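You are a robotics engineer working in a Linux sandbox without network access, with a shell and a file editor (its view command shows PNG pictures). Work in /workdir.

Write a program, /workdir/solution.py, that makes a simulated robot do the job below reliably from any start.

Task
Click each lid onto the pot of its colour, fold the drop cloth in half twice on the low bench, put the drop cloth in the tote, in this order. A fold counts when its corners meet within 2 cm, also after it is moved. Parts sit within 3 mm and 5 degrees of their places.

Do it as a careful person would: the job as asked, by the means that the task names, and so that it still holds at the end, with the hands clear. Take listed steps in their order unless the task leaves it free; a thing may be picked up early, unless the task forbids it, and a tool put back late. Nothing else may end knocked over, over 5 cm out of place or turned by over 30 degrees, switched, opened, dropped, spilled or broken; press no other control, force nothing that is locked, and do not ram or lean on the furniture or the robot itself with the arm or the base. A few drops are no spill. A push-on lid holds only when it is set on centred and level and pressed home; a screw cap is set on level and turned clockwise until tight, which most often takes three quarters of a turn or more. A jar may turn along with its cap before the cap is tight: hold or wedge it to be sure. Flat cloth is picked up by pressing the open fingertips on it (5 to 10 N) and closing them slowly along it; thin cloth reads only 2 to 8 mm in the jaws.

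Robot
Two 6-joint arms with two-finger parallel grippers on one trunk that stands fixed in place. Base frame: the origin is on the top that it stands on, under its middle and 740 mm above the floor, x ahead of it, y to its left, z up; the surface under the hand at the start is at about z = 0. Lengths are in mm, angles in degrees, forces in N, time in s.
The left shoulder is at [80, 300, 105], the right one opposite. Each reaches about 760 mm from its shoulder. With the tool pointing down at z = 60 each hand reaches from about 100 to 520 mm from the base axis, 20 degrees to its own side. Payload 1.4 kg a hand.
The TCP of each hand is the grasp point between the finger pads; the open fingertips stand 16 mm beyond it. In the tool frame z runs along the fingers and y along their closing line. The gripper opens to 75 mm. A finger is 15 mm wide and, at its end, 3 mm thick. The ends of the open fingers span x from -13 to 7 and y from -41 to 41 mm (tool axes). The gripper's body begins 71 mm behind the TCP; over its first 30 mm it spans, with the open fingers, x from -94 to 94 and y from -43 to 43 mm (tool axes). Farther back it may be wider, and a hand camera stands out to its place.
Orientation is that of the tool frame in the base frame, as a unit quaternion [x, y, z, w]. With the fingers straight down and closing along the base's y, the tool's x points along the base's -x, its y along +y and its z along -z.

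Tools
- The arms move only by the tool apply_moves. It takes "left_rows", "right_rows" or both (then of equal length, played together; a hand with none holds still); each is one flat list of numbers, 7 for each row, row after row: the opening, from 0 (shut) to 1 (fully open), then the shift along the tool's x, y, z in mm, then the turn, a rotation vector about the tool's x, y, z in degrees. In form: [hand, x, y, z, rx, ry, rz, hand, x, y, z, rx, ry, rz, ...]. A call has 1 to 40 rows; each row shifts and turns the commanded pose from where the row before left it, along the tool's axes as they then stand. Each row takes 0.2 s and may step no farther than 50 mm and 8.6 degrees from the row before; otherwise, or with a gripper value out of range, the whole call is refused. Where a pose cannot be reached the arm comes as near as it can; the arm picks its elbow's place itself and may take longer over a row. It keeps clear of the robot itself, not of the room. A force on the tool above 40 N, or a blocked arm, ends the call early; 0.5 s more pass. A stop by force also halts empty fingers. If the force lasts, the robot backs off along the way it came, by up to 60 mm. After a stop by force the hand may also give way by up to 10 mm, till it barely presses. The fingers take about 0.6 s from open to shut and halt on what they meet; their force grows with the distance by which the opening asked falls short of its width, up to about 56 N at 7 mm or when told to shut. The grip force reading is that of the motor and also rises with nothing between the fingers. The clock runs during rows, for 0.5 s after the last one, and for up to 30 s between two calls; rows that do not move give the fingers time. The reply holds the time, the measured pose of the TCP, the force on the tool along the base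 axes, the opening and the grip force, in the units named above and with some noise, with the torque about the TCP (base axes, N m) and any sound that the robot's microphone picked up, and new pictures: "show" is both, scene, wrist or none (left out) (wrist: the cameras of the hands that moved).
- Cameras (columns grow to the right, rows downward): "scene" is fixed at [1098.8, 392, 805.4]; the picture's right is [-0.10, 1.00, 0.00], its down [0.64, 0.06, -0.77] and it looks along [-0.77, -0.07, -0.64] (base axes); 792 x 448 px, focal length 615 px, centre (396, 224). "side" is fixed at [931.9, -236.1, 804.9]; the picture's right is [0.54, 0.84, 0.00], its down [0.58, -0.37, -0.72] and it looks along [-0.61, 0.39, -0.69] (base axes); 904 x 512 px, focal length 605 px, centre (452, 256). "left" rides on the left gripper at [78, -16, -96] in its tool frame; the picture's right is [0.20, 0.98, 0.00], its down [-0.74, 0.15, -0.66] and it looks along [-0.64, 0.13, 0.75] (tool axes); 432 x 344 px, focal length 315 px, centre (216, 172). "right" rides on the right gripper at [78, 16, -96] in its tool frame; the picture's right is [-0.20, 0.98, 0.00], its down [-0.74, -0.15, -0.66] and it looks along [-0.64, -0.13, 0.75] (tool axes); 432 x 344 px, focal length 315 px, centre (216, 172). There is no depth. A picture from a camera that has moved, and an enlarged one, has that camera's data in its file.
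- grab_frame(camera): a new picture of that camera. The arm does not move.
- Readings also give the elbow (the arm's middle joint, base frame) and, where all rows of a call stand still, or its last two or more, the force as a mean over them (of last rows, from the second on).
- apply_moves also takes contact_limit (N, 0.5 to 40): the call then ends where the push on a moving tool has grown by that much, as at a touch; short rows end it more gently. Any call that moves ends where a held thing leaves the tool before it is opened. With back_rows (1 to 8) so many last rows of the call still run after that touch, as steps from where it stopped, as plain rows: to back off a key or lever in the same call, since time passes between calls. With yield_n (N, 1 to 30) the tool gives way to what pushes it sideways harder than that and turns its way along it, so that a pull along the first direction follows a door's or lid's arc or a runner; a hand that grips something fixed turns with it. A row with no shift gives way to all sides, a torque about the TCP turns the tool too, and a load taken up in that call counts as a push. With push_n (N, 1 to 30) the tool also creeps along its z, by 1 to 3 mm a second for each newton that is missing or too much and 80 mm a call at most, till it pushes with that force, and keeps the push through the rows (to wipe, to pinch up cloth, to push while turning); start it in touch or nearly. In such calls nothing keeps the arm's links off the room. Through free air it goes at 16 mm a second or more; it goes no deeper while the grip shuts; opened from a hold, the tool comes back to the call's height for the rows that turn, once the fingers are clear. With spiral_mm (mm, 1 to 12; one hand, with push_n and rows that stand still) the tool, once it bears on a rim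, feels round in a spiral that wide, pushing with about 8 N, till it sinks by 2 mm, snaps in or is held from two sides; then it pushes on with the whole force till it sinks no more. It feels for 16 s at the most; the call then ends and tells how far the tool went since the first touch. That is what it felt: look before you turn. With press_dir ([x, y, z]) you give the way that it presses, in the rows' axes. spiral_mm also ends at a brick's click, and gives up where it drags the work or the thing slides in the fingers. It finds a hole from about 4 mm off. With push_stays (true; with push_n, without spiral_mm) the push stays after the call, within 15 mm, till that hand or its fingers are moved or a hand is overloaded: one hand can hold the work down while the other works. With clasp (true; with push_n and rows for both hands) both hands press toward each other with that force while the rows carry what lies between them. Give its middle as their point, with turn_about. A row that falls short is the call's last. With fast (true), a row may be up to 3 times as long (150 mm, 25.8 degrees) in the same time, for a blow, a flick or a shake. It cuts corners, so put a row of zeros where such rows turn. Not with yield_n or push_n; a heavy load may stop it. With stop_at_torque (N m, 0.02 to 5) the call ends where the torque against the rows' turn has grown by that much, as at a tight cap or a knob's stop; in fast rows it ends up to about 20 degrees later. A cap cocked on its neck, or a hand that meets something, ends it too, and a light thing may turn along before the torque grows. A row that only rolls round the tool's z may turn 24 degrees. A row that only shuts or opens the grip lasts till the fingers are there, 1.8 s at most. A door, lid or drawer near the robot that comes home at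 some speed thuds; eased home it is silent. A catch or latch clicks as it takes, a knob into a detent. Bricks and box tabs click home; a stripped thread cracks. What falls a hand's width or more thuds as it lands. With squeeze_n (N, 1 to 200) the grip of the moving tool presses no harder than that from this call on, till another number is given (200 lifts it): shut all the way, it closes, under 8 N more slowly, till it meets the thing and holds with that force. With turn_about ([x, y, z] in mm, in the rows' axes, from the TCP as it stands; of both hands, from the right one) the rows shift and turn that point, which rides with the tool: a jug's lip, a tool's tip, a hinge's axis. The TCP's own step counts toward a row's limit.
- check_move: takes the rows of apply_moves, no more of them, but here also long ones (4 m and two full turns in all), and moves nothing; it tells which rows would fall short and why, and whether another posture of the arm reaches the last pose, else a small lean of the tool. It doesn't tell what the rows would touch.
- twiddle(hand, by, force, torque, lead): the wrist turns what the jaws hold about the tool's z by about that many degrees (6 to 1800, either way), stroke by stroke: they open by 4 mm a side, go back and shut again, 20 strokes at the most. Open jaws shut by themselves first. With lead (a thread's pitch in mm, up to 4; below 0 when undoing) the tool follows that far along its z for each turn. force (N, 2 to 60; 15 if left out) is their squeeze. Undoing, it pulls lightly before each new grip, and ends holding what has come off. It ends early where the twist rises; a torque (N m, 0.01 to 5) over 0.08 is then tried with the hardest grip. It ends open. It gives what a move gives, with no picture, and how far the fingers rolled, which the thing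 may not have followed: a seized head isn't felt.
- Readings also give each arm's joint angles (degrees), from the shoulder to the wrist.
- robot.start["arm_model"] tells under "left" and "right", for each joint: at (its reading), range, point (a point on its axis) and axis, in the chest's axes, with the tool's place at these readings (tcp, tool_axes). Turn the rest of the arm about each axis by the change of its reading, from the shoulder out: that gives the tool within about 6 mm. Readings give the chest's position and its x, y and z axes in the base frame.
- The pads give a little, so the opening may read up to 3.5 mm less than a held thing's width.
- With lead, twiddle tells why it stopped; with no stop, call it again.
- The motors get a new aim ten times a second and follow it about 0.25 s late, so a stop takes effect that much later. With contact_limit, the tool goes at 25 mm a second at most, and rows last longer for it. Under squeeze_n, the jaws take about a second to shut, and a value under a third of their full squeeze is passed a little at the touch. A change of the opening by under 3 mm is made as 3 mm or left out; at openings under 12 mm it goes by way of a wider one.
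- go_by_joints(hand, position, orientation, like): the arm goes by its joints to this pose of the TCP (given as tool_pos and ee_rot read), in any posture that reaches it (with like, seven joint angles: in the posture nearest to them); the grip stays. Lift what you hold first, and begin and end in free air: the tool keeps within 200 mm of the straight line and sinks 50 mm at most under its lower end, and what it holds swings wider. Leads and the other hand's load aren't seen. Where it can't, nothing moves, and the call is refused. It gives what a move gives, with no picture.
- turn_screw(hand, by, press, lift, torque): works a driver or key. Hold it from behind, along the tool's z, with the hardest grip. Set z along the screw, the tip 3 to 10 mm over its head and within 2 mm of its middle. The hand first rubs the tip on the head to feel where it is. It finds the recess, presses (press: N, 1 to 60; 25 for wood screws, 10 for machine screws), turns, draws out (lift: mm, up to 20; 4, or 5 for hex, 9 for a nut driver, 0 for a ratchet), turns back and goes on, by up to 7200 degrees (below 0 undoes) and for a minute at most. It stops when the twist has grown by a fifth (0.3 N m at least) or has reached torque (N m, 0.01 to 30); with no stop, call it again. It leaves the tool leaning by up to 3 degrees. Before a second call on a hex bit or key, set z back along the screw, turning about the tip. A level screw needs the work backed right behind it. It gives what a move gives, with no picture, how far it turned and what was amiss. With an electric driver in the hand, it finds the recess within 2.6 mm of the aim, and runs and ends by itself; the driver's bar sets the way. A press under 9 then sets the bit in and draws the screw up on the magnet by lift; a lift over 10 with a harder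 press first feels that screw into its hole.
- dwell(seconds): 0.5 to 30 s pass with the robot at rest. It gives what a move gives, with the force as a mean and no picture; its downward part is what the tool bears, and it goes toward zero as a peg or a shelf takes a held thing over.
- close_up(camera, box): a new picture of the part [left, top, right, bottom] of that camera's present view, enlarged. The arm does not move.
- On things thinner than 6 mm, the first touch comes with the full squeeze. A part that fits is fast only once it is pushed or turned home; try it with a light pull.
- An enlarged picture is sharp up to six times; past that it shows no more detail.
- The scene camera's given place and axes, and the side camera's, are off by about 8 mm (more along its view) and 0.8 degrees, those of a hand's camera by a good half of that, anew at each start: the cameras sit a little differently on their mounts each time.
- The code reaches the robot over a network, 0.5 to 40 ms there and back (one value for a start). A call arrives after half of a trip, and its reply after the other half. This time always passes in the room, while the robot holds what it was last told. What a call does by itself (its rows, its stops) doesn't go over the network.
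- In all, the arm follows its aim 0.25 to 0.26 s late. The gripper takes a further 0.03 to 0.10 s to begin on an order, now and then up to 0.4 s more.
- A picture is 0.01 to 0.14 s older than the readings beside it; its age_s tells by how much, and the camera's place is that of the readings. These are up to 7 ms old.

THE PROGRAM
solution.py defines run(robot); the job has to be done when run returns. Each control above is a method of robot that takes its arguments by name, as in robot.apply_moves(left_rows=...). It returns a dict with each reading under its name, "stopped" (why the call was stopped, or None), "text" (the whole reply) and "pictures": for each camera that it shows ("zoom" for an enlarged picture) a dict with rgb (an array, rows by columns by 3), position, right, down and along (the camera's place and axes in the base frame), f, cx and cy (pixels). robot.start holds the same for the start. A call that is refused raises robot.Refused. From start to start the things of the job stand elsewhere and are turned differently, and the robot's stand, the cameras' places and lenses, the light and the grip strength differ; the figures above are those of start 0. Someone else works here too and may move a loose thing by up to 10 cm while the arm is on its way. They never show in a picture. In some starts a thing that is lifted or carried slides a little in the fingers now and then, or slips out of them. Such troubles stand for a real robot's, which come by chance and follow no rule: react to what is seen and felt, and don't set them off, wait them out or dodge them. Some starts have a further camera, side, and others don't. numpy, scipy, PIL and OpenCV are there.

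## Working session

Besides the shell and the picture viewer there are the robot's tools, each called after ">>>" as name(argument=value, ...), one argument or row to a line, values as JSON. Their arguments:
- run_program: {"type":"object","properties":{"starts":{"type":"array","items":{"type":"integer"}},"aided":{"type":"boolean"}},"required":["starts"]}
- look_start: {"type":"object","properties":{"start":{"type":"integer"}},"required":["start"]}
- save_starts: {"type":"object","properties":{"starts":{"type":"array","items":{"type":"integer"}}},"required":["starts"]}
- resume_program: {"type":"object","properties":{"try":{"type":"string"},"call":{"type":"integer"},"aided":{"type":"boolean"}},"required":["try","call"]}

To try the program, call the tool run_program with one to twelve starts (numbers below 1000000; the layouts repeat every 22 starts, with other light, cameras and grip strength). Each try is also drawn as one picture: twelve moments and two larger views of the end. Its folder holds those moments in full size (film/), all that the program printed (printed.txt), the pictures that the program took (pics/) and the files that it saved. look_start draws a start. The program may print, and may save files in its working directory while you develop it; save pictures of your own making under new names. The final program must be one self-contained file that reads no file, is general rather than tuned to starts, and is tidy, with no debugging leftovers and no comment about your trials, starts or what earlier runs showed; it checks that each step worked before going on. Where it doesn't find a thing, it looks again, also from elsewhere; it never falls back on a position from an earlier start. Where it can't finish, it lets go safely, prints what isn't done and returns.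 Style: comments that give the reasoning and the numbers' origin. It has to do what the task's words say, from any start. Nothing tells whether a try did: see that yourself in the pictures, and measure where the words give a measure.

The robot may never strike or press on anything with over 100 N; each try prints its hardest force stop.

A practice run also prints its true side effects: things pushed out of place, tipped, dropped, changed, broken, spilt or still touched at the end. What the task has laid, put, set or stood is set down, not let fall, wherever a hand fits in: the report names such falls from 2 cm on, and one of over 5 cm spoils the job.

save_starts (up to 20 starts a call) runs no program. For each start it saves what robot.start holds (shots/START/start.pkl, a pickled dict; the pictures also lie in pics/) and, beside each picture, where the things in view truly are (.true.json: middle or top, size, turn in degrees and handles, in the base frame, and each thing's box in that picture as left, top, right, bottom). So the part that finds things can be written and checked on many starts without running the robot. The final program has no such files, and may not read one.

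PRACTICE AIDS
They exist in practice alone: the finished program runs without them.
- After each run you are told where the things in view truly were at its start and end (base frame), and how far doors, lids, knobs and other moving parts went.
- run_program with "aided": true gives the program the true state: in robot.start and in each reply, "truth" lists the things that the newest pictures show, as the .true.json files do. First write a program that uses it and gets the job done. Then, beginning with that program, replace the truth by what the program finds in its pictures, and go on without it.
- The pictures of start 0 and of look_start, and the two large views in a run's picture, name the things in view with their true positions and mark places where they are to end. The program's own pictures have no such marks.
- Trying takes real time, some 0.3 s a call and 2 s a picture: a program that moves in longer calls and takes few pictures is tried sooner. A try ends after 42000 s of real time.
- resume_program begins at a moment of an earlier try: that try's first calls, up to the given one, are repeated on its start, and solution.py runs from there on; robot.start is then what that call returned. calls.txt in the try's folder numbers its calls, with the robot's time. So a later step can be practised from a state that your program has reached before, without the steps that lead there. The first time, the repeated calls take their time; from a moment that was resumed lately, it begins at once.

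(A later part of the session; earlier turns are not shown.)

```bash
cd /workdir; cat src/g_chart.py; cat exp/_x.py; cat dev/devtools.py; cat build.py
```

```text
# ----------------------------------------------------------------------------
# Seeing the cloth on the bench
# ----------------------------------------------------------------------------

HEM = 9.0  # a dark stitch line runs this far inside each edge


class Corner:
    """A corner of the cloth's outline; inward is the heading of its bisector."""

    def __init__(self, place, inward):
        self.place, self.inward = at_height(place, 1.0), inward
        self.angle = 90 * DEG
        self.straight = 0.0  # the share of the worse edge that lies on a line
        self.hems = np.zeros(2)  # how dark the stitch lines are, right and left

    def edge(self, side):
        """The way along the right (-1) or left (1) edge, and the way out over it."""
        way = self.inward + side * self.angle / 2
        return along(way), along(way + side * np.pi / 2)

    @property
    def square(self):
        return abs(self.angle - 90 * DEG) < 14 * DEG and self.straight > 0.6

    @property
    def flat(self):
        """Only a true corner that lies about flat shows the stitch line along both edges."""
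        return self.hems.min() > 0.012 and 55 < self.angle / DEG < 115 and self.straight > 0.45

    @property
    def likely(self):
        """Worth a closer look; from afar the stitches are faint."""
        return self.flat or self.square and (self.hems.min() > 0 or self.hems.max() > 0.03)

    def __repr__(self):
        return 'Corner(%s in %.0f angle %.0f straight %.2f hems %s)' % (self.place[:2], self.inward / DEG, self.angle / DEG, self.straight, self.hems * 100)


class Chart:
    """A square of the bench as seen from above, drawn from one picture."""

    def __init__(self, shot, centre, half, room, step=1.0, z=1.0):
        self.shot, self.step = shot, step
        count = len(np.arange(-half, half + 1, step))
        self.places = square_round(centre, half, step, z).reshape(count, count, 3)
        # Things up to the pots' and the tote's height may stand in the line of sight.
        way = shot.place - self.places
        self.seen = shot.sees(self.places)
        for up in (0, 30, 62):
            self.seen &= room(self.places + way * up / way[..., 2:]) > 4
        blur = max(0.6, 0.5 * step / shot.mm_per_pixel(centre))
        rgb = cv2.GaussianBlur(shot.rgb.astype(np.float32), (0, 0), blur)
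        red, self.light, blue = (np.log(shot.sample(rgb[..., c], self.places) + 6) for c in range(3))
        # Cloth that faces up is about 0.25 paler than the wood. The weight of red is the one
        # at which the warm sun and its shadows cancel.
        self.pale = blue - 0.75 * red
        self.pale -= self.level_of_wood()
        self.cloth = np.clip((self.pale - 0.05) / 0.12, 0, 1) * self.seen

    def level_of_wood(self):
        """A plane through the commonest low values; sheen and lens shade tilt it."""
        if self.seen.sum() < 200:
            return 0.0
        offsets = (self.places - self.places.mean((0, 1)))[..., :2] / 100
        terms = np.dstack([offsets, np.ones(self.seen.shape)])
        level = np.percentile(self.pale[self.seen], 30)
        for _ in range(5):
            wood = self.seen & (np.abs(self.pale - level) < 0.08)
            a = terms[wood]
            level = terms @ np.linalg.solve(a.T @ a + np.diag([0.03, 0.03, 1e-6]) * (len(a) + 1),
                                            a.T @ self.pale[wood])
        return level

    def at(self, image, points):
        index = (np.asarray(points) - self.places[0, 0]) / self.step
        return map_coordinates(image, [index[..., 0], index[..., 1]], float, order=1)

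    def corners(self, near, reach, inward, spread):
        """The corners within reach of a place that face about this way, the best first."""
        rim = cv2.morphologyEx((self.cloth > 0.5).astype(np.uint8), cv2.MORPH_GRADIENT,
                               np.ones((5, 5), np.uint8)) > 0
        rim &= self.seen & (norm((self.places - near)[..., :2]) < reach)
        every = max(1, round(2 / self.step))
        places = self.places[::every, ::every][rim[::every, ::every]]
        headings = inward + np.arange(-spread, spread + DEG, 8 * DEG)
        fits = np.zeros((len(headings), len(places)))
        for fit, way in zip(fits, headings):
            sides = []
            for side in (-1, 1):
                ahead, out = Corner(near, way).edge(side)
                inner = np.arange(7, 40, 4)[:, None] * ahead - 3.5 * out
                outer = np.arange(-9, 40, 4)[:, None] * ahead + 4 * out
                inside, outside = (self.at(self.cloth, places[:, None] + strip).mean(1)
                                   for strip in (inner, outer))
                unseen = 1 - self.at(self.seen, places[:, None] + outer).mean(1)
                sides.append(inside - outside - 0.6 * unseen)
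            fit[:] = np.minimum(*sides)
        found = []
        while fits.size and fits.max() > 0.45 and len(found) < 4:
            way, k = np.unravel_index(fits.argmax(), fits.shape)
            found.append(self.refine(Corner(places[k], headings[way])))
            fits[:, norm(places - places[k]) < 22] = 0
        return sorted(found, key=lambda c: (c.flat, c.square), reverse=True)

    def refine(self, corner):
        """Lays the corner's two edges on the steepest steps from cloth to wood."""
        lengths = np.arange(5, 46, 1.5)
        for reach in (6, 3):
            steps = np.arange(-reach - 2, reach + 2.1, 0.5)
            lines, shares = [], []
            for side in (-1, 1):
                ahead, out = corner.edge(side)
                points = corner.place + lengths[:, None, None] * ahead + steps[:, None] * out
                pale = self.at(self.pale, points)
                drop = pale[:, :-6] - pale[:, 6:]
                found = steps[3:-3][drop.argmax(1)]
                seen = self.at(self.seen, points).min(1) > 0.9
                sharp = seen & (drop.max(1) > 0.06)
                weights, line = sharp.astype(float), np.zeros(2)
                terms = np.c_[np.ones(len(lengths)), lengths / 25]
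                for _ in range(4):
                    weighted = terms.T * weights
                    line = np.linalg.solve(weighted @ terms + 0.02 * np.eye(2), weighted @ found)
                    weights = sharp / (1 + (found - terms @ line) ** 2)
                shares.append((weights > 0.35).sum() / max(seen.sum(), 14))
                lines.append((corner.place + line[0] * out, unit(ahead + line[1] / 25 * out)))
            (a, right), (b, left) = lines
            shift = np.linalg.solve(np.c_[right[:2], -left[:2]], (b - a)[:2])[0]
            corner.place, corner.inward = a + shift * right, heading(right + left)
            corner.angle, corner.straight = np.arccos(right @ left), min(shares)
        for k, side in enumerate((-1, 1)):
            corner.hems[k] = self.stitches(corner, side, HEM + np.arange(-2, 2.1, 0.5)).max()
        return corner

    def stitches(self, corner, side, insets):
        """How much darker than their two sides lines at these insets from an edge are."""
        ahead, out = corner.edge(side)
        points = (corner.place + np.arange(12, 46, 1.5)[:, None, None] * ahead
                  - insets[:, None] * out)
        apart = max(2.0, 2.2 * self.shot.mm_per_pixel(corner.place)) * out
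        middle, *sides = (self.at(self.light, points + k * apart) for k in (0, -1, 1))
        seen = self.at(self.seen, points).min(1) > 0.9
        if seen.sum() < 6:
            return 0 * insets
        return np.median((np.minimum(*sides) - middle)[seen], axis=0)

    def top_corner(self, corner, reach=45):
        """Where layers lie on each other at this corner: the place of the top one's corner, or
        None. Its stitch lines make the innermost dark angle."""
        apart = max(2.0, 2.2 * self.shot.mm_per_pixel(corner.place))
        apexes = square_round(corner.place + HEM * np.sqrt(2) * along(corner.inward), reach, 1.0, 1.0)
        headings = corner.inward + np.arange(-18, 19, 3) * DEG
        fits = []
        for way in headings:
            sides = []
            for side in (-1, 1):
                ahead, out = Corner(corner.place, way).edge(side)
                middle, *flanks = (self.at(self.light, self.places + k * apart * out) for k in (0, -1, 1))
                darkness = (np.minimum(*flanks) - middle) * self.seen
                line = apexes[:, None] + np.arange(2, 34, 2.0)[:, None] * ahead
                sides.append(np.percentile(self.at(darkness, line), 30, axis=1))
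            fits.append(np.minimum(*sides))
        fits = np.array(fits)
        way, k = np.nonzero(fits > max(0.012, 0.4 * fits.max()))
        if not len(k):
            return None
        inner = apexes[k] @ along(corner.inward)
        best = np.where(inner > inner.max() - 4, fits[way, k], 0).argmax()
        note('top', fits.max() * 100, fits[way[best], k[best]] * 100, (headings[way[best]] - corner.inward) / DEG)
        return apexes[k[best]] - HEM * np.sqrt(2) * along(headings[way[best]])

    def disc(self, radius):
        return cv2.getStructuringElement(cv2.MORPH_ELLIPSE, (2 * round(radius / self.step) + 1,) * 2)

    def silhouette(self):
        """Where crumpled cloth hides the wood, and where that can be told. Its shaded sides
        are not pale, but sharp edges enclose them. The wood's grain runs along y."""
        smooth = cv2.GaussianBlur(self.pale, (0, 0), 1.5 / self.step)
        slope_x, slope_y = np.gradient(smooth, self.step)
        slope = np.hypot(0.5 * slope_x, slope_y)
        sure = cv2.erode(self.seen.astype(np.uint8), self.disc(5)) > 0
        grain = np.median(slope[sure]) if sure.any() else 0
        mask = sure & ((slope > max(0.012, 5 * grain)) | (smooth > 0.13))
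        mask = cv2.morphologyEx(mask.astype(np.uint8), cv2.MORPH_CLOSE, self.disc(6))
        mask = cv2.erode(binary_fill_holes(mask).astype(np.uint8), self.disc(2))
        return cv2.morphologyEx(mask, cv2.MORPH_OPEN, self.disc(4)), sure


def cloth_places(charts):
    """The largest patch that most of these charts show as cloth. What stands high above the
    bench falls on other places in each view, and is voted out."""
    masks, sure = np.array([chart.silhouette() for chart in charts]).swapaxes(0, 1)
    cloth = (masks & sure).sum(0) > 0.6 * sure.sum(0)
    labels = cv2.connectedComponents(cv2.dilate(cloth.astype(np.uint8), charts[0].disc(8)))[1]
    largest = np.bincount(labels[cloth], minlength=1).argmax()
    return charts[0].places[cloth & (labels == largest)]
def V(*a): return np.array(a,float)
def truth_corners(m): return np.array([t for t in m.robot.truth if t['name']=='drop cloth'][0]['own_corners'])
def see(m,text):
    if not m.robot.truth: return note('##',text,'t=%.0f'%m.reply['clock'])
    t=[]
    for s in m.fixed_shots():
        keep(m,s,text);t=[t for t in m.robot.truth if t['name']=='drop cloth'] or t
    if not t: note('##',text,'not in view');return
    c=np.array(t[0]['own_corners'])
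    note('##',text,'t=%.0f'%m.reply['clock'],c.astype(int).tolist(),'sides',norm(c-np.roll(c,-1,0)).astype(int),[(a.name[0],int(norm(c-a.tip).argmin()),int(norm(c-a.tip).min()),a.opening,'F' if a.hold.fit else 'N' if a.hold.neat else 'r') for a in m.arms if a.hold])
def main(robot):
    m=load(robot,'044_start4',Folder,'short');m.take(robot.start)
    for a in m.arms: a.low[2]=-57*DEG
    far,near=m.far,m.near
    frame=m.plan_fold(SHORT, LONG, [(near, 0, 0, 45, NARROW), (far, HALF_LONG, 0, 135, NARROW)])
    lower=m.fold(frame,SHORT,LONG)
    m.lower=lower;save(m,'once')
    m.stow(m.fold_again(lower))
import pickle, time, traceback, sys, os
np.set_printoptions(precision=1, suppress=True, linewidth=170)
_take = Mover.take
def take(self, reply):
    _take(self, reply)
    extra = [l for l in reply['text'].split('\n') if not any(l.startswith(a) for a in ('clock', 'stops so far', 'left_', 'right_', 'chest', 'left joints', 'right joints', 'pics/', 'picture', 'Picture'))]
    if (extra or reply['stopped']) and not os.environ.get('QUIET'): note('   !', reply['clock'], reply['stopped'], [e[:150] for e in extra])
Mover.take = take
def slim(r):
    return dict(r, pictures={c: dict(p, rgb=int(p['rgb'].sum(dtype=np.int64))) for c, p in r.get('pictures', {}).items()})
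class Recorder:
    def __init__(s, robot):
        s._r = robot; s.start = robot.start; s.Refused = robot.Refused; s.n = 0
        s._f = open('replies.pkl', 'wb'); pickle.dump(('start', {}, slim(robot.start)), s._f); s.truth = robot.start.get('truth')
    def __getattr__(s, name):
        def call(**k):
            r = getattr(s._r, name)(**k); s.n += 1; CALLS[0] = s.n
            pickle.dump((name, k, slim(r)), s._f); s._f.flush()
            if r.get('truth'): s.truth = r['truth']
            return r
        return call
def run(robot):
    main(robot if type(robot).__name__ == 'Replay' else Recorder(robot))
LOG = []
def note(*a):
    line = ' '.join('%.2f' % x if isinstance(x, float) else str(x) for x in a)
    if os.environ.get('QUIET'): return
    if os.path.basename(os.getcwd()) == 'dev': print(line)
    else: open('notes.txt', 'a').write('%d: %s\n' % (CALLS[0], line))
CALLS = [0]
class _P(pickle.Pickler):
    def persistent_id(s, o):
        if isinstance(o, type) and globals().get(o.__name__) is o and o.__module__ == _P.__module__: return o.__name__
        if isinstance(o, Recorder): return 'robot'
def save(m, name='state'):
    m.sightings = []
    for s in [*m.wide.values(), *m.mounts.values()]: s.__dict__.pop('scores', None); s.__dict__.pop('tints', None)
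    _P(open(name + '.pkl', 'wb')).dump(m.__dict__); print('saved', name, 'after own call', CALLS[0])
def load(robot, run, kind, name='state'):
    import glob
    class U(pickle.Unpickler):
        def persistent_load(s, n): return robot if n == 'robot' else globals()[n]
    d = U(open(glob.glob('/workdir/runs/%s*/%s.pkl' % (run, name))[0], 'rb')).load()
    m = kind.__new__(kind); m.__dict__.update(d); return m
def cloth(m, text=''):
    t = [t for t in m.robot.truth if t['name'] == 'drop cloth']
    if not t: print(text, 'cloth not in view'); return None
    c = np.array(t[0]['own_corners']); print(text, 't=%.0f' % m.reply['clock'], c.astype(int).tolist(), 'sides', norm(c - np.roll(c, -1, 0)), 'open', t[0]['lies_open'], 'top', t[0]['top_z']); return c
def peek(m, text='', box=None):
    n = 'side' if 'side' in m.wide else 'scene'
    m.robot.grab_frame(camera=n); return cloth(m, text)
def keep(m, shot, tag=''):
    if os.path.basename(os.getcwd()) == 'dev' or not m.robot.truth: return
    t = [t for t in m.robot.truth if t['name'] == 'drop cloth']
    d = dict(rgb=shot.rgb, place=shot.place, axes=shot.axes, f=shot.f, centre=shot.centre, hidden=np.packbits(shot.hidden > 0), hand=isinstance(shot, HandShot), tag=tag, call=CALLS[0],
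             corners=np.array(t[0]['own_corners']) if t else None, middle=t[0]['centre'] if t else None)
    pickle.dump(d, open('kept.pkl', 'ab'))
import sys,glob,re
src=''.join(open(f).read() for f in sorted(glob.glob('/workdir/src/[a-y]_*.py')))
open('/workdir/dev/lib.py','w').write(src+'\ndef note(*a): print(*a)\ndef keep(*a): pass\ndef see(*a): pass\n')
if len(sys.argv)>1:
    open('/workdir/solution.py','w').write(src+'\n\n'+open('/workdir/dev/devtools.py').read()+'\n\n'+open(sys.argv[1]).read())
else:
    src+=open(glob.glob('/workdir/src/z_*.py')[0]).read()
    open('/workdir/solution.py','w').write(re.sub(r'(?m)^ *(note|keep|see)\(.*\n','',src))
```

```bash
cd /workdir; cat src/d_survey.py
```

```text
# ----------------------------------------------------------------------------
# The survey: finding pots, lids and tote, and calibrating on them
# ----------------------------------------------------------------------------

# Where things may stand: the part of the low bench that an arm can reach.
BENCH_X, BENCH_Y = np.arange(60, 760, 6.0), np.arange(-900, 1000, 6.0)
FINGER_END = np.array([4.7, 1.7, 15.5])  # a finger's outermost point; y from its pad


class Clutter:
    """Stands for whatever has not been found yet; a crumpled cloth is the highest."""

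    @staticmethod
    def distance(points):
        return points[..., 2] - 100


class Fingers:
    """The hand as a body in its own picture: it rides on the joints with the camera."""

    def __init__(self, shot):
        self.shot = shot

    @property
    def place(self):
        return self.shot.tcp

    @property
    def axes(self):
        return self.shot.tool

    @property
    def twists(self):
        twists = {unknown: twist.copy() for unknown, twist in self.shot.twists.items()}
        twists[self.shot.arm.errors][:, 12:18] = 0  # the mount moves the camera alone
        return twists


def sight_fingers(shots):
    """Finds the fingertips, which tie the camera to the hand. Over several pictures only
    the black fingers stay dark."""
    shot = shots[0]
    bright = np.percentile([s.rgb.max(2) for s in shots], 70, axis=0).astype(np.float32)
    points, pixels = [], []
    for side in (-1, 1):
        end = FINGER_END * [1, side, 1] + [0, side * shot.opening / 2, 0]
        root = end - [6, -3 * side, 25]
        guess, behind = shot.pixel(shot.tcp + np.array([end, root]) @ shot.tool.T)
        corner = np.round(guess).astype(int) - 35
        window = cv2.resize(bright[corner[1]:corner[1] + 80, corner[0]:corner[0] + 70], None,
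                            fx=4, fy=4)
        dark = window < np.percentile(window, [8, 70]).mean()
        labels = cv2.connectedComponents(dark.astype(np.uint8))[1]
        if dark[-1].any():
            finger = labels == np.bincount(labels[-1][dark[-1]]).argmax()
            inside = (np.argwhere(finger)[:, ::-1] + 0.5) / 4 - 0.5 + corner
            ahead = inside @ unit(guess - behind)
            points.append(end)
            pixels.append(inside[ahead > ahead.max() - 3].mean(0))
    return [Sighting.of_points(shot, Fingers(shot), np.array(points), np.array(pixels), 0.6)
            ] if points else []


def densest(shots, colours, size):
    """The place on the bench round which the pictures show most of all these colours."""
    x, y = grid(BENCH_X, BENCH_Y)
    places = np.c_[x, y, 0 * x + 30]
    total = 0
    for shot in shots:
        maps = [cv2.GaussianBlur(shot.sample(shot.scores[c], places).reshape(len(BENCH_X), -1) ** 2,
                                 (0, 0), size / 6, borderType=cv2.BORDER_CONSTANT) for c in colours]
        total = total + np.prod(maps, 0) ** (1 / len(colours))
    return at_height(places[total.argmax()], 0)


def square_round(centre, half, step, z):
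    x, y = grid(*[np.arange(-half, half + 1, step)] * 2)
    return at_height(centre + np.c_[x, y, x], z)


def quality(sightings):
    """The share of a body's visible outline that lies on an edge of its colour."""
    fitting = visible = 0
    for sighting in sightings:
        tolerance = max(1.2, 1.0 / sighting.shot.mm_per_pixel(sighting.body.place))
        fitting += (np.abs(sighting.misfit()[0]) * sighting.noise < tolerance).sum()
        visible += sighting.visible
    return fitting / max(visible, 20)


def trace(shots, body, known, reach):
    """Fits one body to these pictures, ever more narrowly. Gives the last sightings."""
    for reach in np.geomspace(reach, 1.5, 4):
        seen = [s for s in (match_outline(shot, body, known, reach) for shot in shots) if s]
        adjust([s for s in seen if s.share > 0.3], [body.pose], 2)
    return seen


def seek(shots, colour, kind, places, known):
    """The likeliest pot or lid of this colour at one of these places, and how sure it is."""
    fit, views = 0.0, 0.0
    for shot in shots:
        taken = shot.hidden.copy()
        for body in known:
            if body.colour == colour:
                parts = body.outline((shot.place - body.place) @ body.axes)
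                rim = body.place + np.vstack([part[0] for part in parts]) @ body.axes.T
                pixels = np.clip(shot.pixel(rim), -9000, 9000).astype(np.int32)
                cv2.fillConvexPoly(taken, cv2.convexHull(pixels), 1)
        middles = places + 0.7 * kind.HEIGHT * UP
        free = shot.shows(middles) & (shot.sample(taken, middles) == 0)
        fit, views = fit + free * pattern_fit(shot, colour, kind, places), views + free
    fit /= np.maximum(views, max(1, len(shots) / 3))
    best = None, 0.0
    for _ in range(3):
        place, peak = places[fit.argmax()], fit.max()
        if peak < 0.25:
            break
        body = kind(colour, place, kind.GIVE)
        sure = quality(trace(shots, body, known, 8))
        best = max(best, (body, sure * min(1, peak + 0.45)), key=lambda pair: pair[1])
        fit[norm(places - place) < 30] = 0
    return best


def seek_tote(shot, around):
    places = square_round(around, 150, 10, 0)
    yaws = np.arange(-90, 90, 6) * DEG
    fits = np.array([pattern_fit(shot, "blue", Tote, places, yaw) for yaw in yaws])
    yaw, place = np.unravel_index(fits.argmax(), fits.shape)
    tote = Tote("blue", places[place], Tote.GIVE, yaws[yaw])
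    sightings = lock_on(shot, [tote], [tote.pose], 22)
    share = sightings[0].share if sightings else 0
    return tote, share * min(1, fits.max() + 0.3)


class Surveyor(Mover):
    def __init__(self, robot):
        super().__init__(robot)
        pictures = robot.start["pictures"]
        self.cameras = {name: Unknown(np.repeat([7, 12, 0.6 * DEG], [2, 1, 3]))
                        for name in ("scene", "side") if name in pictures}
        self.wide = {name: FixedShot(pictures[name], errors, ())
                     for name, errors in self.cameras.items()}
        self.mounts = {arm: HandShot(pictures[arm.name], arm, self.other(arm)) for arm in self.arms}
        self.pots, self.lids, self.capped, self.tote = {}, {}, {}, None
        self.board, self.lid_side = None, np.zeros(3)  # about its middle; from pots to lids
        self.sightings = []

    @property
    def bodies(self):
        return [*self.pots.values(), *self.lids.values(), *self.capped.values(),
                *([self.tote] if self.tote else [])]

    # -- taking pictures ------------------------------------------------------

    def fixed_shots(self, points=None):
        """A picture from each fixed camera, enlarged to these points if any are given."""
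        shots = []
        for name, wide in self.wide.items():
            if points is None:
                picture = self.robot.grab_frame(camera=name)["pictures"][name]
            else:
                wide.update()
                pixels = wide.pixel(points)
                low, high = np.maximum(pixels.min(0), 0), np.minimum(pixels.max(0), wide.size)
                if np.any(high - low < 20):
                    continue
                box = [int(v) for v in (*low, *high)]
                picture = self.robot.close_up(camera=name, box=box)["pictures"]["zoom"]
            shots.append(FixedShot(picture, wide.errors, self.arms))
        return shots

    def hand_shot(self, arm):
        """A row at rest lets the arm settle, and gives picture and readings together."""
        self.take(self.robot.apply_moves(**{arm.name + "_rows": [arm.grip] + [0.0] * 6},
                                         show="wrist"))
        return HandShot(self.reply["pictures"][arm.name], arm, self.other(arm))

    def blocked(self, arm, q, points):
        """The share of the fixed cameras' lines of sight to the points that the arm cuts."""
        centres, radii = arm.bulk(q)
        centres, radii = centres[..., radii > 12, None, :], radii[radii > 12, None]
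        cut = []
        for wide in self.wide.values():
            rays = unit(points - wide.place)
            miss = norm(np.cross(centres - wide.place, rays))
            cut.append((miss < radii + 20).any(-2).mean(-1))
        return np.mean(cut, 0)

    def park(self, points, arms=None):
        """Draws the arms in, out of the fixed cameras' way to these points."""
        for arm in arms or self.arms:
            yaws, postures = grid(np.arange(0, 121, 15) * arm.side, np.arange(3))
            bends = np.array([[-32, 12, -10], [-12, -8, -10], [15, -20, -10]])[postures]
            q = arm.true_angles(np.c_[yaws, bends, 0 * yaws, 0 * yaws] * DEG)
            q = np.vstack([arm.q, q[self.is_free(arm, q)]])
            cost = self.blocked(arm, q, points) + 0.012 * norm(q - arm.q)
            cost += (arm.forward(q)[0][:, 2] < 135) | (q[:, 0] * arm.side < -5 * DEG)
            for k in np.argsort(cost)[:12]:
                if k == 0:
                    break
                path = self.route(arm, q[k])
                if path is not None and self.follow({arm: path}, 260):
                    break

    # -- calibration ----------------------------------------------------------

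    def refit(self, rounds=3):
        unknowns = {u: None for s in self.sightings for u in (*s.shot.twists, *s.body.twists)}
        if unknowns:
            adjust(self.sightings, list(unknowns), rounds)

    def align(self, shot, reach, others=()):
        """Lays a new picture on the known things, from up to so many mm off. Gives the
        sightings that fit, and leaves the shot's own pose there."""
        own = shot.play if isinstance(shot, HandShot) else shot.errors
        give, before = own.give, own.value.copy()
        if isinstance(shot, HandShot):
            own.give = np.full(6, max(reach / 25, 0.3) * DEG)
        if reach > 14:
            scale = min(shot.mm_per_pixel(body.place) for body in self.bodies)
            adjust(rough_shift(shot, self.bodies, min(reach / scale, 75)), [own])
        found = lock_on(shot, self.bodies, [own], min(reach, 14), others)
        own.give = give
        found = [s for s in found if s.share > 0.5]
        if sum(len(s.points) for s in found) < 25:
            own.value[:] = before
            shot.update()
            return []
        return found

    def discover(self, shots, around, span=260):
        """Adds the missing pots and lids that these pictures show."""
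        for colour in [colour for colour in HUES if colour not in self.capped]:
            kinds = {kind: known for kind, known in ((Pot, self.pots), (Lid, self.lids))
                     if colour not in known}
            while kinds:
                body, sure = max((seek(shots, colour, kind, square_round(around, span, 5, z),
                                       self.bodies) for kind in kinds for z in kind.LEVELS),
                                 key=lambda pair: pair[1] - 0.002 * abs(pair[0].place[2] - BOARD_TOP)
                                 if pair[0] else 0)
                if sure < 0.6:
                    break
                kinds.pop(type(body))[colour] = body

    def add_shot(self, shot, reach, around):
        found = self.align(shot, reach) if self.bodies else []
        if found or not self.pots:
            self.discover([shot], around)
            found = [s for s in match_all(shot, self.bodies, 3) if s.share > 0.5]
        self.sightings += found
        self.refit()
        return bool(found)

    def viewpoints(self, arm, targets, count):
        """Postures, as unlike each other as can be, whose camera looks at a target from
        free air. The fingers leave the picture's upper third free."""
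        random = np.random.default_rng(len(self.sightings))
        q = random.uniform([-110, -25, -55, -60, -40, -100], [110, 70, 45, -6, 40, 100],
                           (30000, 6)) * DEG
        place, tool = arm.forward(q)
        shot = self.mounts[arm]
        eye = place + tool @ shot.mount[0]
        sight = tool @ (shot.ray(shot.size * [0.5, 0.24]) @ shot.tool)
        chosen = []
        for target in targets:
            way = target - eye
            good = ((unit(way) * sight).sum(1) > np.cos(9 * DEG)) & (place[:, 2] < 300)
            good = np.flatnonzero(good & (way[:, 2] < -0.35 * norm(way)))
            good = good[np.argsort(norm(way[good]))][:250]
            good = good[self.is_free(arm, q[good], 30)]
            if len(good):
                chosen.append(q[good])
        result = [chosen[0][0]] if chosen else []
        for k in range(1, count if chosen else 0):
            options = chosen[k % len(chosen)]
            apart = norm((options[:, None] - np.array(result)) * [1, 2, 2, 2, 1.5, 0.8]).min(1)
            result.append(options[apart.argmax()])
        return result

    def calibrate(self, arm, board):
        targets = [board + 20 * UP] + ([self.tote.place + 30 * UP] if self.tote else [])
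        targets.sort(key=lambda target: norm(target - arm.base))
        targets = [target for target in targets if norm(target - arm.base) < 1200]
        views = self.viewpoints(arm, targets, 10)
        shots = []
        while views:
            # The nearest target first, while the errors are still large; then the shortest way.
            q = views.pop(int(np.argmin([norm(v - arm.q) for v in views])) if shots else 0)
            path = self.route(arm, q)
            if path is None or not self.follow({arm: path}, 260):
                continue
            shot = self.hand_shot(arm)
            if self.add_shot(shot, 70 if len(shots) < 2 else 35, board):
                shots.append(shot)
        if len(shots) < 4:
            raise Trouble(f"the {arm.name} hand's camera finds too little to calibrate on")
        self.sightings += sight_fingers(shots)
        arm.blur = 2.0

    def rematch(self, shots):
        """Matches the pictures anew, now that they fit together."""
        self.sightings = [s for s in self.sightings
                          if isinstance(s.body, Fingers) or s.shot not in shots]
        for shot in shots:
            self.sightings += [s for s in match_all(shot, self.bodies, 3) if s.share > 0.5]
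        self.refit()

    def find_lids(self, shots):
        """One picture cannot tell a lid's height, so they are sought again in all together."""
        self.sightings = [s for s in self.sightings if s.body not in self.lids.values()]
        self.lids = {}
        near = sorted(shots, key=lambda shot: shot.mm_per_pixel(self.board))
        self.discover([shot for shot in near if shot.shows(self.board, -150)][:10], self.board, 320)
        self.rematch(shots)
        for lid in self.lids.values():
            lid.settle()
        self.rematch(shots)
        self.things = self.bodies

    def survey(self):
        self.things = [Clutter]
        x, y = grid(np.arange(200, 651, 75), np.arange(-600, 851, 75))
        self.park(np.c_[x, y, 0 * x])
        shots = self.fixed_shots()
        board = densest(shots, ("red", "yellow", "green"), 110)
        tote = densest(shots, ("blue",), 90)
        self.park(np.vstack([square_round(board, 160, 40, 20), square_round(tote, 150, 100, 30)]))

        shots = self.fixed_shots(box_corners(board + 30 * UP, [260, 220, 30]))
        for shot in sorted(shots, key=lambda s: s.mm_per_pixel(board) / s.axes[2, 2] ** 2):
            self.add_shot(shot, 45, board)
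        if self.pots:
            board = at_height(np.mean([body.place for body in self.bodies], 0), 0)
        self.board = board
        shots = self.fixed_shots(box_corners(tote + 30 * UP, [280, 260, 30]))
        found, sure = max((seek_tote(shot, tote) for shot in shots), key=lambda pair: pair[1],
                          default=(None, 0))
        if sure > 0.5:
            self.tote = found
            for shot in shots:
                for reach in (20, 10, 4):
                    seen = match_all(shot, [found], reach)
                    adjust(self.sightings + seen, [found.pose, *self.cameras.values()], 2)
                self.sightings += seen

        for arm in sorted(self.arms, key=lambda arm: norm(arm.base - board)):
            self.calibrate(arm, board)
            self.park(square_round(board, 160, 40, 20), [arm])
        self.find_lids(list({s.shot: None for s in self.sightings}))
        if self.pots and self.lids:
            self.lid_side = unit(np.median([lid.place for lid in self.lids.values()], 0)
                                 - np.mean([pot.place for pot in self.pots.values()], 0))

    @property
    def board_pose(self):
        """The board's middle and yaw. The pots stand in a row along it, 36 mm off its middle,
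        and the lids lie on the other side."""
        places = at_height([pot.place for pot in self.pots.values()] or [self.board], 0)
        if len(places) < len(HUES):
            return self.board, 0.0
        row = np.linalg.svd(places - places.mean(0))[2][0]
        across = np.cross(UP, row)
        return places.mean(0) + 36 * np.sign(across @ self.lid_side) * across, heading(row)

    def look_again(self, arm):
        """Finds pots and loose lids anew, with the fixed cameras and from four sides with
        this arm's. What the older pictures told of the cameras and arms is kept."""
        self.things = [Clutter]
        self.park(square_round(self.board, 200, 40, 20))
        shots = self.fixed_shots(box_corners(self.board + 30 * UP, [320, 280, 30]))
        for q in self.viewpoints(arm, [self.board], 4):
            path = self.route(arm, q)
            if path is not None and self.follow({arm: path}, 260):
                shots.append(self.hand_shot(arm))
        self.pots = {}  # the old ones stay in the old pictures; the board may have shifted since
        for colour, lid in self.capped.items():
            self.capped[colour] = Lid(colour, lid.place, [20, 20, 1, DEG, DEG, 1e-4])
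            trace(shots, self.capped[colour], [], 12)
        self.find_lids(shots)
```

```bash
cd /workdir; cat src/e_lids.py; cat mk.sh; cat dev/ov.sh dev/nt.sh; cat dev/ks.py; cat dev/tc.py; ls dev runs | head -120
```

```text
# ----------------------------------------------------------------------------
# The lids
# ----------------------------------------------------------------------------

LID_JAW = 64.0  # 7 mm of air on each side of a lid, and still clear of its neighbours
RIM = BOARD_TOP + Pot.HEIGHT
SINK = 7.0  # a centred lid drops this far over the rim; the snap is one more mm


def lid_grip(foot, axes, yaw, lean):
    """Fingertip place and tool axes that hold a lid by its wall, the tips 2 mm above its
    foot. The pads' middle line slants 15 degrees to the tool."""
    ahead = 5 * np.tan(np.asarray(lean) - 15 * DEG)[..., None]
    return foot + (along(yaw) * ahead + 2 * UP) @ axes.T, axes @ tool_axes(yaw, lean)


class HeldLid(Lid):
    """A lid in the fingers; grip is its foot and its axes in the tool's frame."""

    def __init__(self, lid, arm):
        super().__init__(lid.colour, lid.place, [1.5, 1.5, 1.5, 2 * DEG, 2 * DEG, 1e-4])
        place, tool = arm.pose
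        # Shutting centres the lid between the pads.
        self.grip = (lid.place - place) @ tool * [1, 0, 1], tool.T @ lid.axes

    def ride(self, shot):
        axis = shot.tool @ self.grip[1][:, 2]
        tilt = unit(np.cross(UP, axis)) * np.arccos(np.clip(axis[2], -1, 1))
        self.pose.expected[:] = self.pose.value[:] = np.r_[shot.tcp + shot.tool @ self.grip[0], tilt]

    def measure(self, shot):
        """Takes the grip from the picture, since the lid may have slid. False if it is gone."""
        for reach in (6, 16):
            self.ride(shot)
            self.pose.give[:5] = np.repeat([reach / 4, reach / 3 * DEG], [3, 2])
            if quality(lock_on(shot, [self], [self.pose], reach)) > 0.5:
                self.grip = (self.place - shot.tcp) @ shot.tool, shot.tool.T @ self.axes
                return True
        return False

    def level_at(self, foot, yaw):
        """The hand's pose that holds the lid level, with its foot there."""
        tool = self.grip[1].T
        tool = turn(2, yaw + np.pi / 2 - heading(tool[:, 1])) @ tool
        return foot - tool @ self.grip[0], tool


class LidFitter(Surveyor):
    def look_closely(self, arm, held=None):
        """A picture that ties the arm to the pots and lids right where it is."""
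        shot = self.hand_shot(arm)
        shot.play.value[:] = arm.local
        shot.update()
        if held:
            held.ride(shot)
        if self.align(shot, 10, [held] if held else []):
            arm.local = shot.play.value.copy()
        return shot

    def plan_lid(self, lid, pot, tried):
        """The arm, the lean and the two yaws with the most room at the lid and at the pot."""
        yaws = np.arange(-180, 180, 10) * DEG
        best = None
        for arm, lean in itertools.product(self.arms, np.arange(-20, 61, 5) * DEG):
            costs = []
            for foot, axes, ignore in ((lid.place, lid.axes, [lid]),
                                       (at_height(pot.place, RIM - SINK), np.eye(3), [lid, pot])):
                tip, tool = lid_grip(foot, axes, yaws, lean + 0 * yaws)
                q = np.array([arm.for_tip(tip + up * UP, tool) for up in (0, 45, 75 - foot[2])])
                room = arm.room_in_joints(q).min(0) / DEG
                gap = self.clearance(arm, q[:2], LID_JAW, ignore, touch=4).min(0)
                cost = np.maximum(12 - room, 0) + np.maximum(10 - gap, 0)
                cost += 2 * np.abs(q[0, :, 4]) + 1.5 * np.abs(q[0, :, 5])
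                costs.append(np.where((room > 2.5) & (gap > 1), cost, np.inf))
            # A retry takes the lid another way.
            for tried_arm, tried_lean, tried_yaw in tried:
                costs[0] += 15 * (tried_arm is arm and abs(tried_lean - lean) < 8 * DEG) * (
                    np.abs(yaws - tried_yaw) < 25 * DEG)
            total = costs[0][:, None] + costs[1] + np.abs(yaws[:, None] - yaws)
            pick, place = np.unravel_index(total.argmin(), total.shape)
            cost = total.min() + abs(lean / DEG - 5) / 4 + norm(self.board - arm.base) / 15
            if np.isfinite(cost) and (best is None or cost < best[0]):
                best = cost, arm, lean, yaws[pick], yaws[place]
        if best is None:
            raise Trouble(f"the {lid.colour} lid lies out of reach")
        return best[1:]

    def pick_lid(self, arm, lid, yaw, lean):
        self.set_jaws({arm: LID_JAW})
        tip, tool = lid_grip(lid.place, lid.axes, yaw, lean)
        self.travel(arm, arm.for_tip(tip + 45 * lid.axes[:, 2], tool))
        earlier = [s for s in self.sightings if s.body is lid]
        for above in (18, 0):
            shot = self.look_closely(arm)
            seen = match_all(shot, [lid], 4, self.bodies)
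            adjust(earlier + seen, [lid.pose])
            note('lid seen', quality(seen), lid.place, lid.pose.value[3:5] / DEG)
            if quality(seen) < 0.4:
                raise Trouble(f"the {lid.colour} lid is not where it was")
            tip, tool = lid_grip(lid.place, lid.axes, yaw, lean)
            self.straight(arm, tip + above * lid.axes[:, 2] - tool @ TIP, tool, speed=45)
        self.settle(arm, tip, 2.5)
        held = HeldLid(lid, arm)
        self.set_jaws({arm: 0}, 5)
        self.wait(arm, 1)
        note('grip', arm.opening, arm.tip - tip)
        if not 43 < arm.opening < 53:
            raise Trouble(f"the fingers missed the {lid.colour} lid")
        return held

    def off_pot(self, arm, held, pot):
        """Looks, and gives the way from the lid's foot to the middle of the pot's rim."""
        shot = self.look_closely(arm, held)
        if arm.opening < 40 or not held.measure(shot):
            raise Trouble(f"the {held.colour} lid has slipped out")
        # The pot as this very picture shows it: what errors remain then cancel out.
        seen = Pot(pot.colour, pot.place, [0.5, 0.5, 0.2, 1e-4, 1e-4, 1e-4])
        others = [body for body in self.bodies if body is not pot] + [held]
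        sightings = trace([shot], seen, others, 3)
        if sightings and sightings[0].visible > 20 and quality(sightings) < 0.3:
            raise Trouble(f"the {held.colour} pot is not where it was")
        note('off pot', at_height(seen.place, RIM) - held.place, 'tilt', held.axes[:2, 2] / DEG, 'grip', held.grip[0])
        return at_height(seen.place, RIM) - held.place

    def dip(self, arm, depth):
        """Lowers the hand by the shoulder alone. That arc is nearly upright, and no other
        joint stirs in its friction."""
        step = depth / -arm.jacobian(arm.q, arm.tip)[2, 1]
        lead = np.sign(depth) * arm.friction(arm.q)[1]
        aim = arm.aim + np.eye(6)[1] * (step + lead - arm.lead[1])
        arm.lead[1] = lead
        self.send({arm: np.linspace(arm.aim, aim, 6)[1:]})

    def set_lid_on(self, arm, held, pot, yaw):
        """Centres the lid just above the rim and lets it down, till it drops over the rim."""
        for _ in range(5):
            for _ in range(6):
                shift = self.off_pot(arm, held, pot) + 3.5 * UP
                tilt = norm(held.axes[:2, 2])
                if tilt > 3.2 * DEG or norm(shift) > 7:
                    self.straight(arm, *held.level_at(held.place + shift + UP, yaw), speed=30)
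                elif norm(shift[:2]) > 0.9 or abs(shift[2]) > 2.5:
                    self.settle(arm, arm.tip + shift * [1, 1, abs(shift[2]) > 1.5], 0.6)
                else:
                    break
            self.dip(arm, 3.5 - shift[2] + SINK + 6)
            if self.off_pot(arm, held, pot)[2] > SINK / 2:
                return
            self.dip(arm, -SINK - 7)
        raise Trouble(f"the {held.colour} lid does not go over the rim")

    def press_home(self, arm, most):
        """Presses ever harder till the snap is heard."""
        rest, self.sounds = arm.aim, ""
        for force in range(6, most + 1, 4):
            if not self.bear(arm, -force * UP, rest):
                return "snap" in self.sounds
            if "snap" in self.sounds:
                break
        note('pressed', force, self.reply[arm.name + '_force'], self.sounds)
        self.bear(arm, 0 * UP, rest)
        return "snap" in self.sounds

    def lid_on_pot(self, arm, pot):
        """The lid as seen on its pot, or None if it does not sit there, centred and level."""
        lid = Lid(pot.colour, at_height(pot.place, RIM - SINK), [2, 2, 2, 3 * DEG, 3 * DEG, 1e-4])
        shot = self.look_closely(arm, None)
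        sure = quality(lock_on(shot, [lid], [lid.pose], 6))
        off = lid.place - at_height(pot.place, RIM - SINK)
        note('on pot', sure, off, lid.pose.value[3:5] / DEG)
        sits = norm(off[:2]) < 3 and abs(off[2]) < 3 and norm(lid.axes[:2, 2]) < 5 * DEG
        return lid if sure > 0.5 and sits else None

    def press_with_fingertips(self, arm, lid):
        """A push on the lid's middle levels it, which the rigid grip may have kept it from."""
        self.set_jaws({arm: 0}, 4)
        top, tool = lid.place + Lid.HEIGHT * UP, arm.pose[1]
        self.straight(arm, top + 6 * UP - tool @ TIP, speed=40)
        self.settle(arm, top + 4 * UP, 1.5)
        self.dip(arm, 10)
        snapped = self.press_home(arm, 34)
        self.dip(arm, -28)
        self.set_jaws({arm: LID_JAW}, 3)
        return snapped

    def fit_lid(self, colour, tried):
        if colour not in self.lids or colour not in self.pots:
            raise Trouble(f"the {colour} lid or its pot is not in sight")
        lid, pot = self.lids[colour], self.pots[colour]
        arm, lean, yaw, pot_yaw = self.plan_lid(lid, pot, tried)
        tried.append((arm, lean, yaw))
        note(colour, arm.name, lean / DEG, yaw / DEG, pot_yaw / DEG)
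        self.park(square_round(self.board, 160, 40, 20), [self.other(arm)])
        try:
            held = self.pick_lid(arm, lid, yaw, lean)
            del self.lids[colour]
            self.things = self.bodies
            self.carry_lid(arm, held, lid, pot, pot_yaw)
            snapped = self.press_home(arm, 26)
        finally:
            self.set_jaws({arm: LID_JAW}, 3)
            self.dip(arm, -np.clip(85 - arm.tip[2], 5, 70))
        lid = self.lid_on_pot(arm, pot)
        for _ in range(2):
            if lid and not snapped:
                snapped = self.press_with_fingertips(arm, lid)
                lid = self.lid_on_pot(arm, pot)
        if not snapped:
            raise Trouble(f"the {colour} lid has not snapped on")
        self.capped[colour] = lid or Lid(colour, at_height(pot.place, RIM - SINK), Lid.GIVE)
        self.things = self.bodies

    def carry_lid(self, arm, held, lid, pot, yaw):
        """Brings the lid onto its pot; if that fails, back down where it came from."""
        start = arm.pose
        above = RIM + 16
        lift = max(above + 25 * norm(lid.axes[:2, 2]) - lid.place[2], 12)
        raised = start[0] + lift * UP, start[1]

        def move(*poses):
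            lines = [pose_line(a, b) for a, b in zip((arm.pose, *poses), poses)]
            self.follow({arm: np.vstack([arm.inverse(*line) for line in lines])}, 90)

        try:
            move(raised, held.level_at(at_height(pot.place, above), yaw))
            self.set_lid_on(arm, held, pot, yaw)
        except Trouble:
            if arm.opening > 40:
                move((arm.pose[0] + 12 * UP, arm.pose[1]), raised, start)
            raise

    def fit_lids(self):
        """Gives what could not be done."""
        undone = []
        for colour in sorted(HUES, key=lambda c: norm(self.pots[c].place) if c in self.pots else 0):
            tried = []
            for tries_left in range(5, -1, -1):
                try:
                    self.fit_lid(colour, tried)
                    break
                except Trouble as trouble:
                    note('trouble:', trouble)
                    if not tries_left:
                        undone.append(str(trouble))
                    self.look_again(min(self.arms, key=lambda arm: norm(arm.base - self.board)))
        return undone
cd /workdir; cat exp/util.py - > exp/_x.py; python3 build.py exp/_x.py
for d in runs/$1_*; do echo "== ${d##*/}: $(grep -E '##|TROUBLE' $d/notes.txt | grep -v -E '## (flaps|trouble|hang|half)' | sed -E 's/^([0-9]+): ## /\1 /; s/ t=[0-9]+ \[\[.*\]\] sides \[[^]]*\]//; s/\(.([lr]).,\s*([0-9]), ([0-9]+), [0-9.]+, .([FNr]).\)/\1\2\4/g; s/[][,]//g; s/: TROUBLE/ !!/' | cut -c1-70 | tr '\n' '|')"; done
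# nt.sh RUN regex
for d in /workdir/runs/$1*; do echo "== ${d##*/}"; grep -E "$2" $d/notes.txt | cut -c1-${3:-230}; done
"""ks.py RUN regex cols [width]: kept shots whose 'name tag H|F' matches; fixed ones cropped round the cloth"""
from kept import *
import re
cols=int(sys.argv[3]);W=int(sys.argv[4]) if len(sys.argv)>4 else 1700//cols
ims=[]
for s in shots(sys.argv[1]):
    t='%s %s %s'%(s.name,s.tag,'H' if s.hand else 'F')
    if not re.search(sys.argv[2],t): continue
    im=s.rgb
    if not s.hand and s.corners is not None:
        P=np.vstack([s.corners,[s.middle]]);u=s.pixel(P);c=(u.min(0)+u.max(0))/2;h=max(np.ptp(u[:,0])/2,np.ptp(u[:,1])/2/.8)+90/s.mm_per_pixel(P.mean(0));k=W/2/h
        im=cv2.warpAffine(im,np.array([[k,0,W/2-k*c[0]],[0,k,W*.4-k*c[1]]]),(W,int(W*.8)),flags=cv2.INTER_CUBIC)
    else: im=cv2.resize(im,(W,int(W*im.shape[0]/im.shape[1])),interpolation=cv2.INTER_AREA)[:int(W*.8)].copy()
    ims.append(label(im,t[4:-2]))
print(len(ims));sheet(ims,cols,'/workdir/view/a.png')
"""tc.py RUN regex cols [half_mm]: hand shots with the true corners drawn, cropped round the corner nearest the middle"""
from kept import *
import re
cols=int(sys.argv[3]);half=float(sys.argv[4]) if len(sys.argv)>4 else 60;W=1680//cols
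ims=[]
for s in shots(sys.argv[1]):
    t='%s %s'%(s.name,s.tag)
    if not s.hand or s.corners is None or not re.search(sys.argv[2],t): continue
    C=np.array(s.corners,float);u=s.pixel(C);k=np.linalg.norm(u-[216,90],axis=1).argmin();c=u[k]+[0,25]
    z=W/2/(half/s.mm_per_pixel(C[k]))
    im=cv2.warpAffine(s.rgb,np.array([[z,0,W/2-z*c[0]],[0,z,W/2-z*c[1]]]),(W,W),flags=cv2.INTER_CUBIC)
    for j in range(4):
        p=tuple(map(int,np.clip((u[j]-c)*z+W/2,-99,999)));cv2.circle(im,p,3,(255,0,0),1);cv2.putText(im,str(j),(p[0]+4,p[1]),0,.4,(255,0,0),1)
    ims.append(label(im,t[4:]))
print(len(ims));sheet(ims,cols,'/workdir/view/a.png')
dev:
__pycache__
an1.py
an10.py
an11.py
an2.py
an3.py
an4.py
an5.py
an6.py
an7.py
an8.py
an9.py
at.py
cam.py
crop.py
cs.pkl
cs.py
d1.py
d2.py
d3.py
dbg.py
devtools.py
gr.py
kept.py
kin.py
ks.py
land.py
lib.py
lw.py
ly.py
nt.sh
ov.sh
pics.py
pinches.py
pk.py
pl.py
pl2.py
pl3.py
pnp.pkl
pots0.py
pt.py
replay.py
rob.py
rp.py
sh1.py
t1.py
tc.py
tr.py
v1.py
v2.py
v3.py
v4.py
v5.py
v6.py
zc.py
zh.py

runs:
003_start0
004_start2
005_start8
006_start18
006_start6
006_start9
007_start14
008_start14
009_start1
009_start6
010_start1
011_start0
011_start14
012_start0
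012_start14
013_start14
014_start0
014_start14
014_start7
015_start14
016_start0
016_start14
017_start0
017_start14
018_start0
019_start0
020_start0
020_start14
020_start7
021_start14
021_start16
021_start21
021_start7
022_start0
023_start0
023_start14
024_start14
025_start14
026_start14
027_start14
028_start14
029_start0
030_start0
031_start0
032_start0
033_start0
034_start0
035_start1
035_start11
035_start15
035_start16
035_start17
035_start18
035_start20
035_start26
035_start31
035_start33
035_start4
035_start5
036_start0
036_start1
```

```bash
cd /workdir; cp -r src bak/src_045; cat sub.py; cat dev/pl.py; cat runs/045_start4/notes.txt | cut -c1-220
```

```text
def sub(path,old,new,count=1):
    path='/workdir/src/'+path if '/' not in path else path
    s=open(path).read(); assert old in s,(path,old); open(path,'w').write(s.replace(old,new,count))
def between(path,start,end,new):
    path='/workdir/src/'+path if '/' not in path else path
    s=open(path).read(); a=s.index(start); b=s.index(end,a) if end else len(s); open(path,'w').write(s[:a]+new+s[b:])
# planners on saved states
import sys,pickle,glob,time,numpy as np
import lib
np.set_printoptions(precision=0,suppress=True,linewidth=170)
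def state(pat,kind,name='state'):
    class U(pickle.Unpickler):
        def persistent_load(s,n): return None if n=='robot' else getattr(lib,n)
    d=U(open(glob.glob('/workdir/runs/%s/%s.pkl'%(pat,name))[0],'rb')).load()
    m=kind.__new__(kind);m.__dict__.update(d);m.__dict__.setdefault('lid_side',np.array([0,-1.,0]));m.things=m.bodies
    return m
if __name__=='__main__':
  for st in (1,5,11,15,16,18,31):
    m=state('035_start%d'%st,lib.Spreader);print(st,m.board_pose[0],m.middle,m.near.name);t=time.time()
    for f in (lambda:m.plan_tail(m.near,m.far,530),lambda:m.plan_tail(m.far,m.near,560),m.plan_flaps):
        try: f()
        except lib.Trouble as e: print(e)
    print(time.time()-t)
0:    ! 839.70 None ['taken']
0: frame [170.  145.9   0. ] -40.00 cost 18.55
0: carry {'right': array([136.2, 191.1, 453.5]), 'left': array([331.7, 424.1, 453.5])} gap 55.32 clear [8, 126]
3: ## hang t=844 [[344, 437, 1], [143, 170, 8], [134, 176, 440], [320, 415, 445]] sides [334 432 302 445] [('l', 3, 11, 2.0, 'F'), ('r', 2, 21, 2.0, 'F')]
3: carry {'right': array([393.9, -25.1, 187.6]), 'left': array([589.4, 207.9, 187.6])} gap 56.88 clear [8, 120]
4: look back right 13.17 0.85 150 40 -5
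6: look back left 33.68 0.00 70 -10 25
8: ## half t=853 [[352, 441, 1], [150, 163, 1], [409, -34, 207], [580, 204, 193]] sides [343 385 293 380] [('l', 3, 8, 2.0, 'F'), ('r', 2, 25, 2.0, 'F')]
8: fit 18.56 1 [127.6 169.6   0. ] [0. 0. 0.] -34.00
8: laid [-47.8 -82.2] [ -9.1 -10.9] sags [37.5 37.5]
8: carry {'right': array([204.9, 156.3, 485.4]), 'left': array([390.7, 377.8, 502.6])} gap 109.10 clear [57, 150]
9: carry {'right': array([142.6, 198.8, 477.4]), 'left': array([338.1, 431.8, 494.6])} gap 51.55 clear [15, 139]
12: ## hang t=862 [[351, 486, 62], [171, 193, 39], [140, 184, 464], [324, 421, 499]] sides [344 426 302 442] [('l', 3, 11, 2.0, 'F'), ('r', 2, 21, 2.0, 'F')]
12: carry {'right': array([400.3, -17.5, 211.5]), 'left': array([595.8, 215.6, 228.7])} gap 53.76 clear [15, 136]
13: look back right 11.12 0.85 150 30 -15
15: look back left 33.75 0.00 60 0 35
17: ## half t=870 [[403, 424, 1], [206, 141, 1], [407, -26, 233], [583, 212, 228]] sides [344 349 296 358] [('l', 3, 7, 2.0, 'F'), ('r', 2, 24, 2.0, 'F')]
17: fit 18.18 7 [177.  169.8   0. ] [ 9.2 11.   0. ] -40.00
17: laid [-10. -10.] [22.9 22.9] sags [13.6 -3.6]
17: carry {'right': array([293.1,  89.3, 112.6]), 'left': array([488.6, 322.3, 112.6])} gap 70.81 clear [118, 154]
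18: carry {'right': array([223.6, 147.6,  38. ]), 'left': array([419.2, 380.6,  38. ])} gap 56.56 clear [61, 70]
20: lower right [177.  169.8   0. ] [Corner([190.3 148.7] in -3 angle 83 straight 0.86 hems [ 9.4 -1.4])]
21: lower left [389.2 422.6   0. ] []
21: carry {'right': array([208.3, 160.4,  30. ]), 'left': array([403.8, 393.4,  30. ])} gap 40.56 clear [44, 62]
23: lower right [177.  169.8   0. ] [Corner([190.5 147.9] in -3 angle 80 straight 0.89 hems [ 8.9 -2.7])]
24: lower left [389.2 422.6   0. ] [Corner([398.5 426.3] in -83 angle 87 straight 1.00 hems [8.1 9.6])]
24: carry {'right': array([213.8, 157.9,  10. ]), 'left': array([401.5, 412.7,  10. ])} gap 41.08 clear [44, 44]
28: placed right [3.9 4.  8.1] yaw off 9.00
32: placed left [-2.3 -3.  -0.7] yaw off -1.32
35: ## placed t=896 [[397, 433, 1], [208, 142, 1], [208, 162, 30], [401, 413, 11]] sides [346  35 317  22] [('l', 3, 7, 2.0, 'F'), ('r', 2, 19, 2.0, 'F')]
36: carry {'left': array([413.7, 421.2, 110. ]), 'right': array([215. , 159.9, 110. ])} gap 41.65 clear [43, 46]
39: ## folded t=898 [[397, 434, 1], [207, 142, 1], [191, 159, 9], [401, 414, 3]] sides [348  24 330  20] []
42: top 1.47 1.47 9.00
42: top at [182.6 156.9   1. ] lower [190.5 147.9   1. ]
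42: gap right 12.02
45: top 5.34 5.34 0.00
45: top at [391.5 450.3   1. ] lower [398.5 426.3   1. ]
45: gap left 25.00
49: corners right [379.7   6.7   0. ] [Corner([365.6   3.4] in 96 angle 91 straight 0.96 hems [-0.3  0.8]), Corner([357.    9.2] in 79 angle 121 straight 0.29 hems [-1.   0.9])]
49: no approach Corner([365.6   3.4] in 96 angle 91 straight 0.96 hems [-0.3  0.8]) the cloth lies out of the right hand's reach
52: corners right [372.5  56.2   0. ] [Corner([364.7   1.8] in 96 angle 90 straight 1.00 hems [-0.5  1.9]), Corner([351.5  -9.2] in 82 angle 74 straight 0.32 hems [-0.2 -4.4])]
55: corners left [190.5 147.9   0. ] [Corner([190.8 153.3] in 4 angle 100 straight 0.82 hems [-1.4  3.9])]
58: close [Corner([193.5 152.3] in 4 angle 104 straight 0.89 hems [8.5 8.1])]
58: pinch left Corner([193.5 152.3] in 4 angle 104 straight 0.89 hems [8.5 8.1]) yaw 4.27 lean 38.00
61: pressed [-3.9  2.5  1.1] [-3.1, 0.9, 11.8] level 1.43
63: shut [-2.4 -4.2  1.5] 2.70 58.00
```

```bash
cd /workdir/dev; python3 tc.py 045 ':(23|24|28|32|42|45|58) ' 4 60
```

```text
5
```

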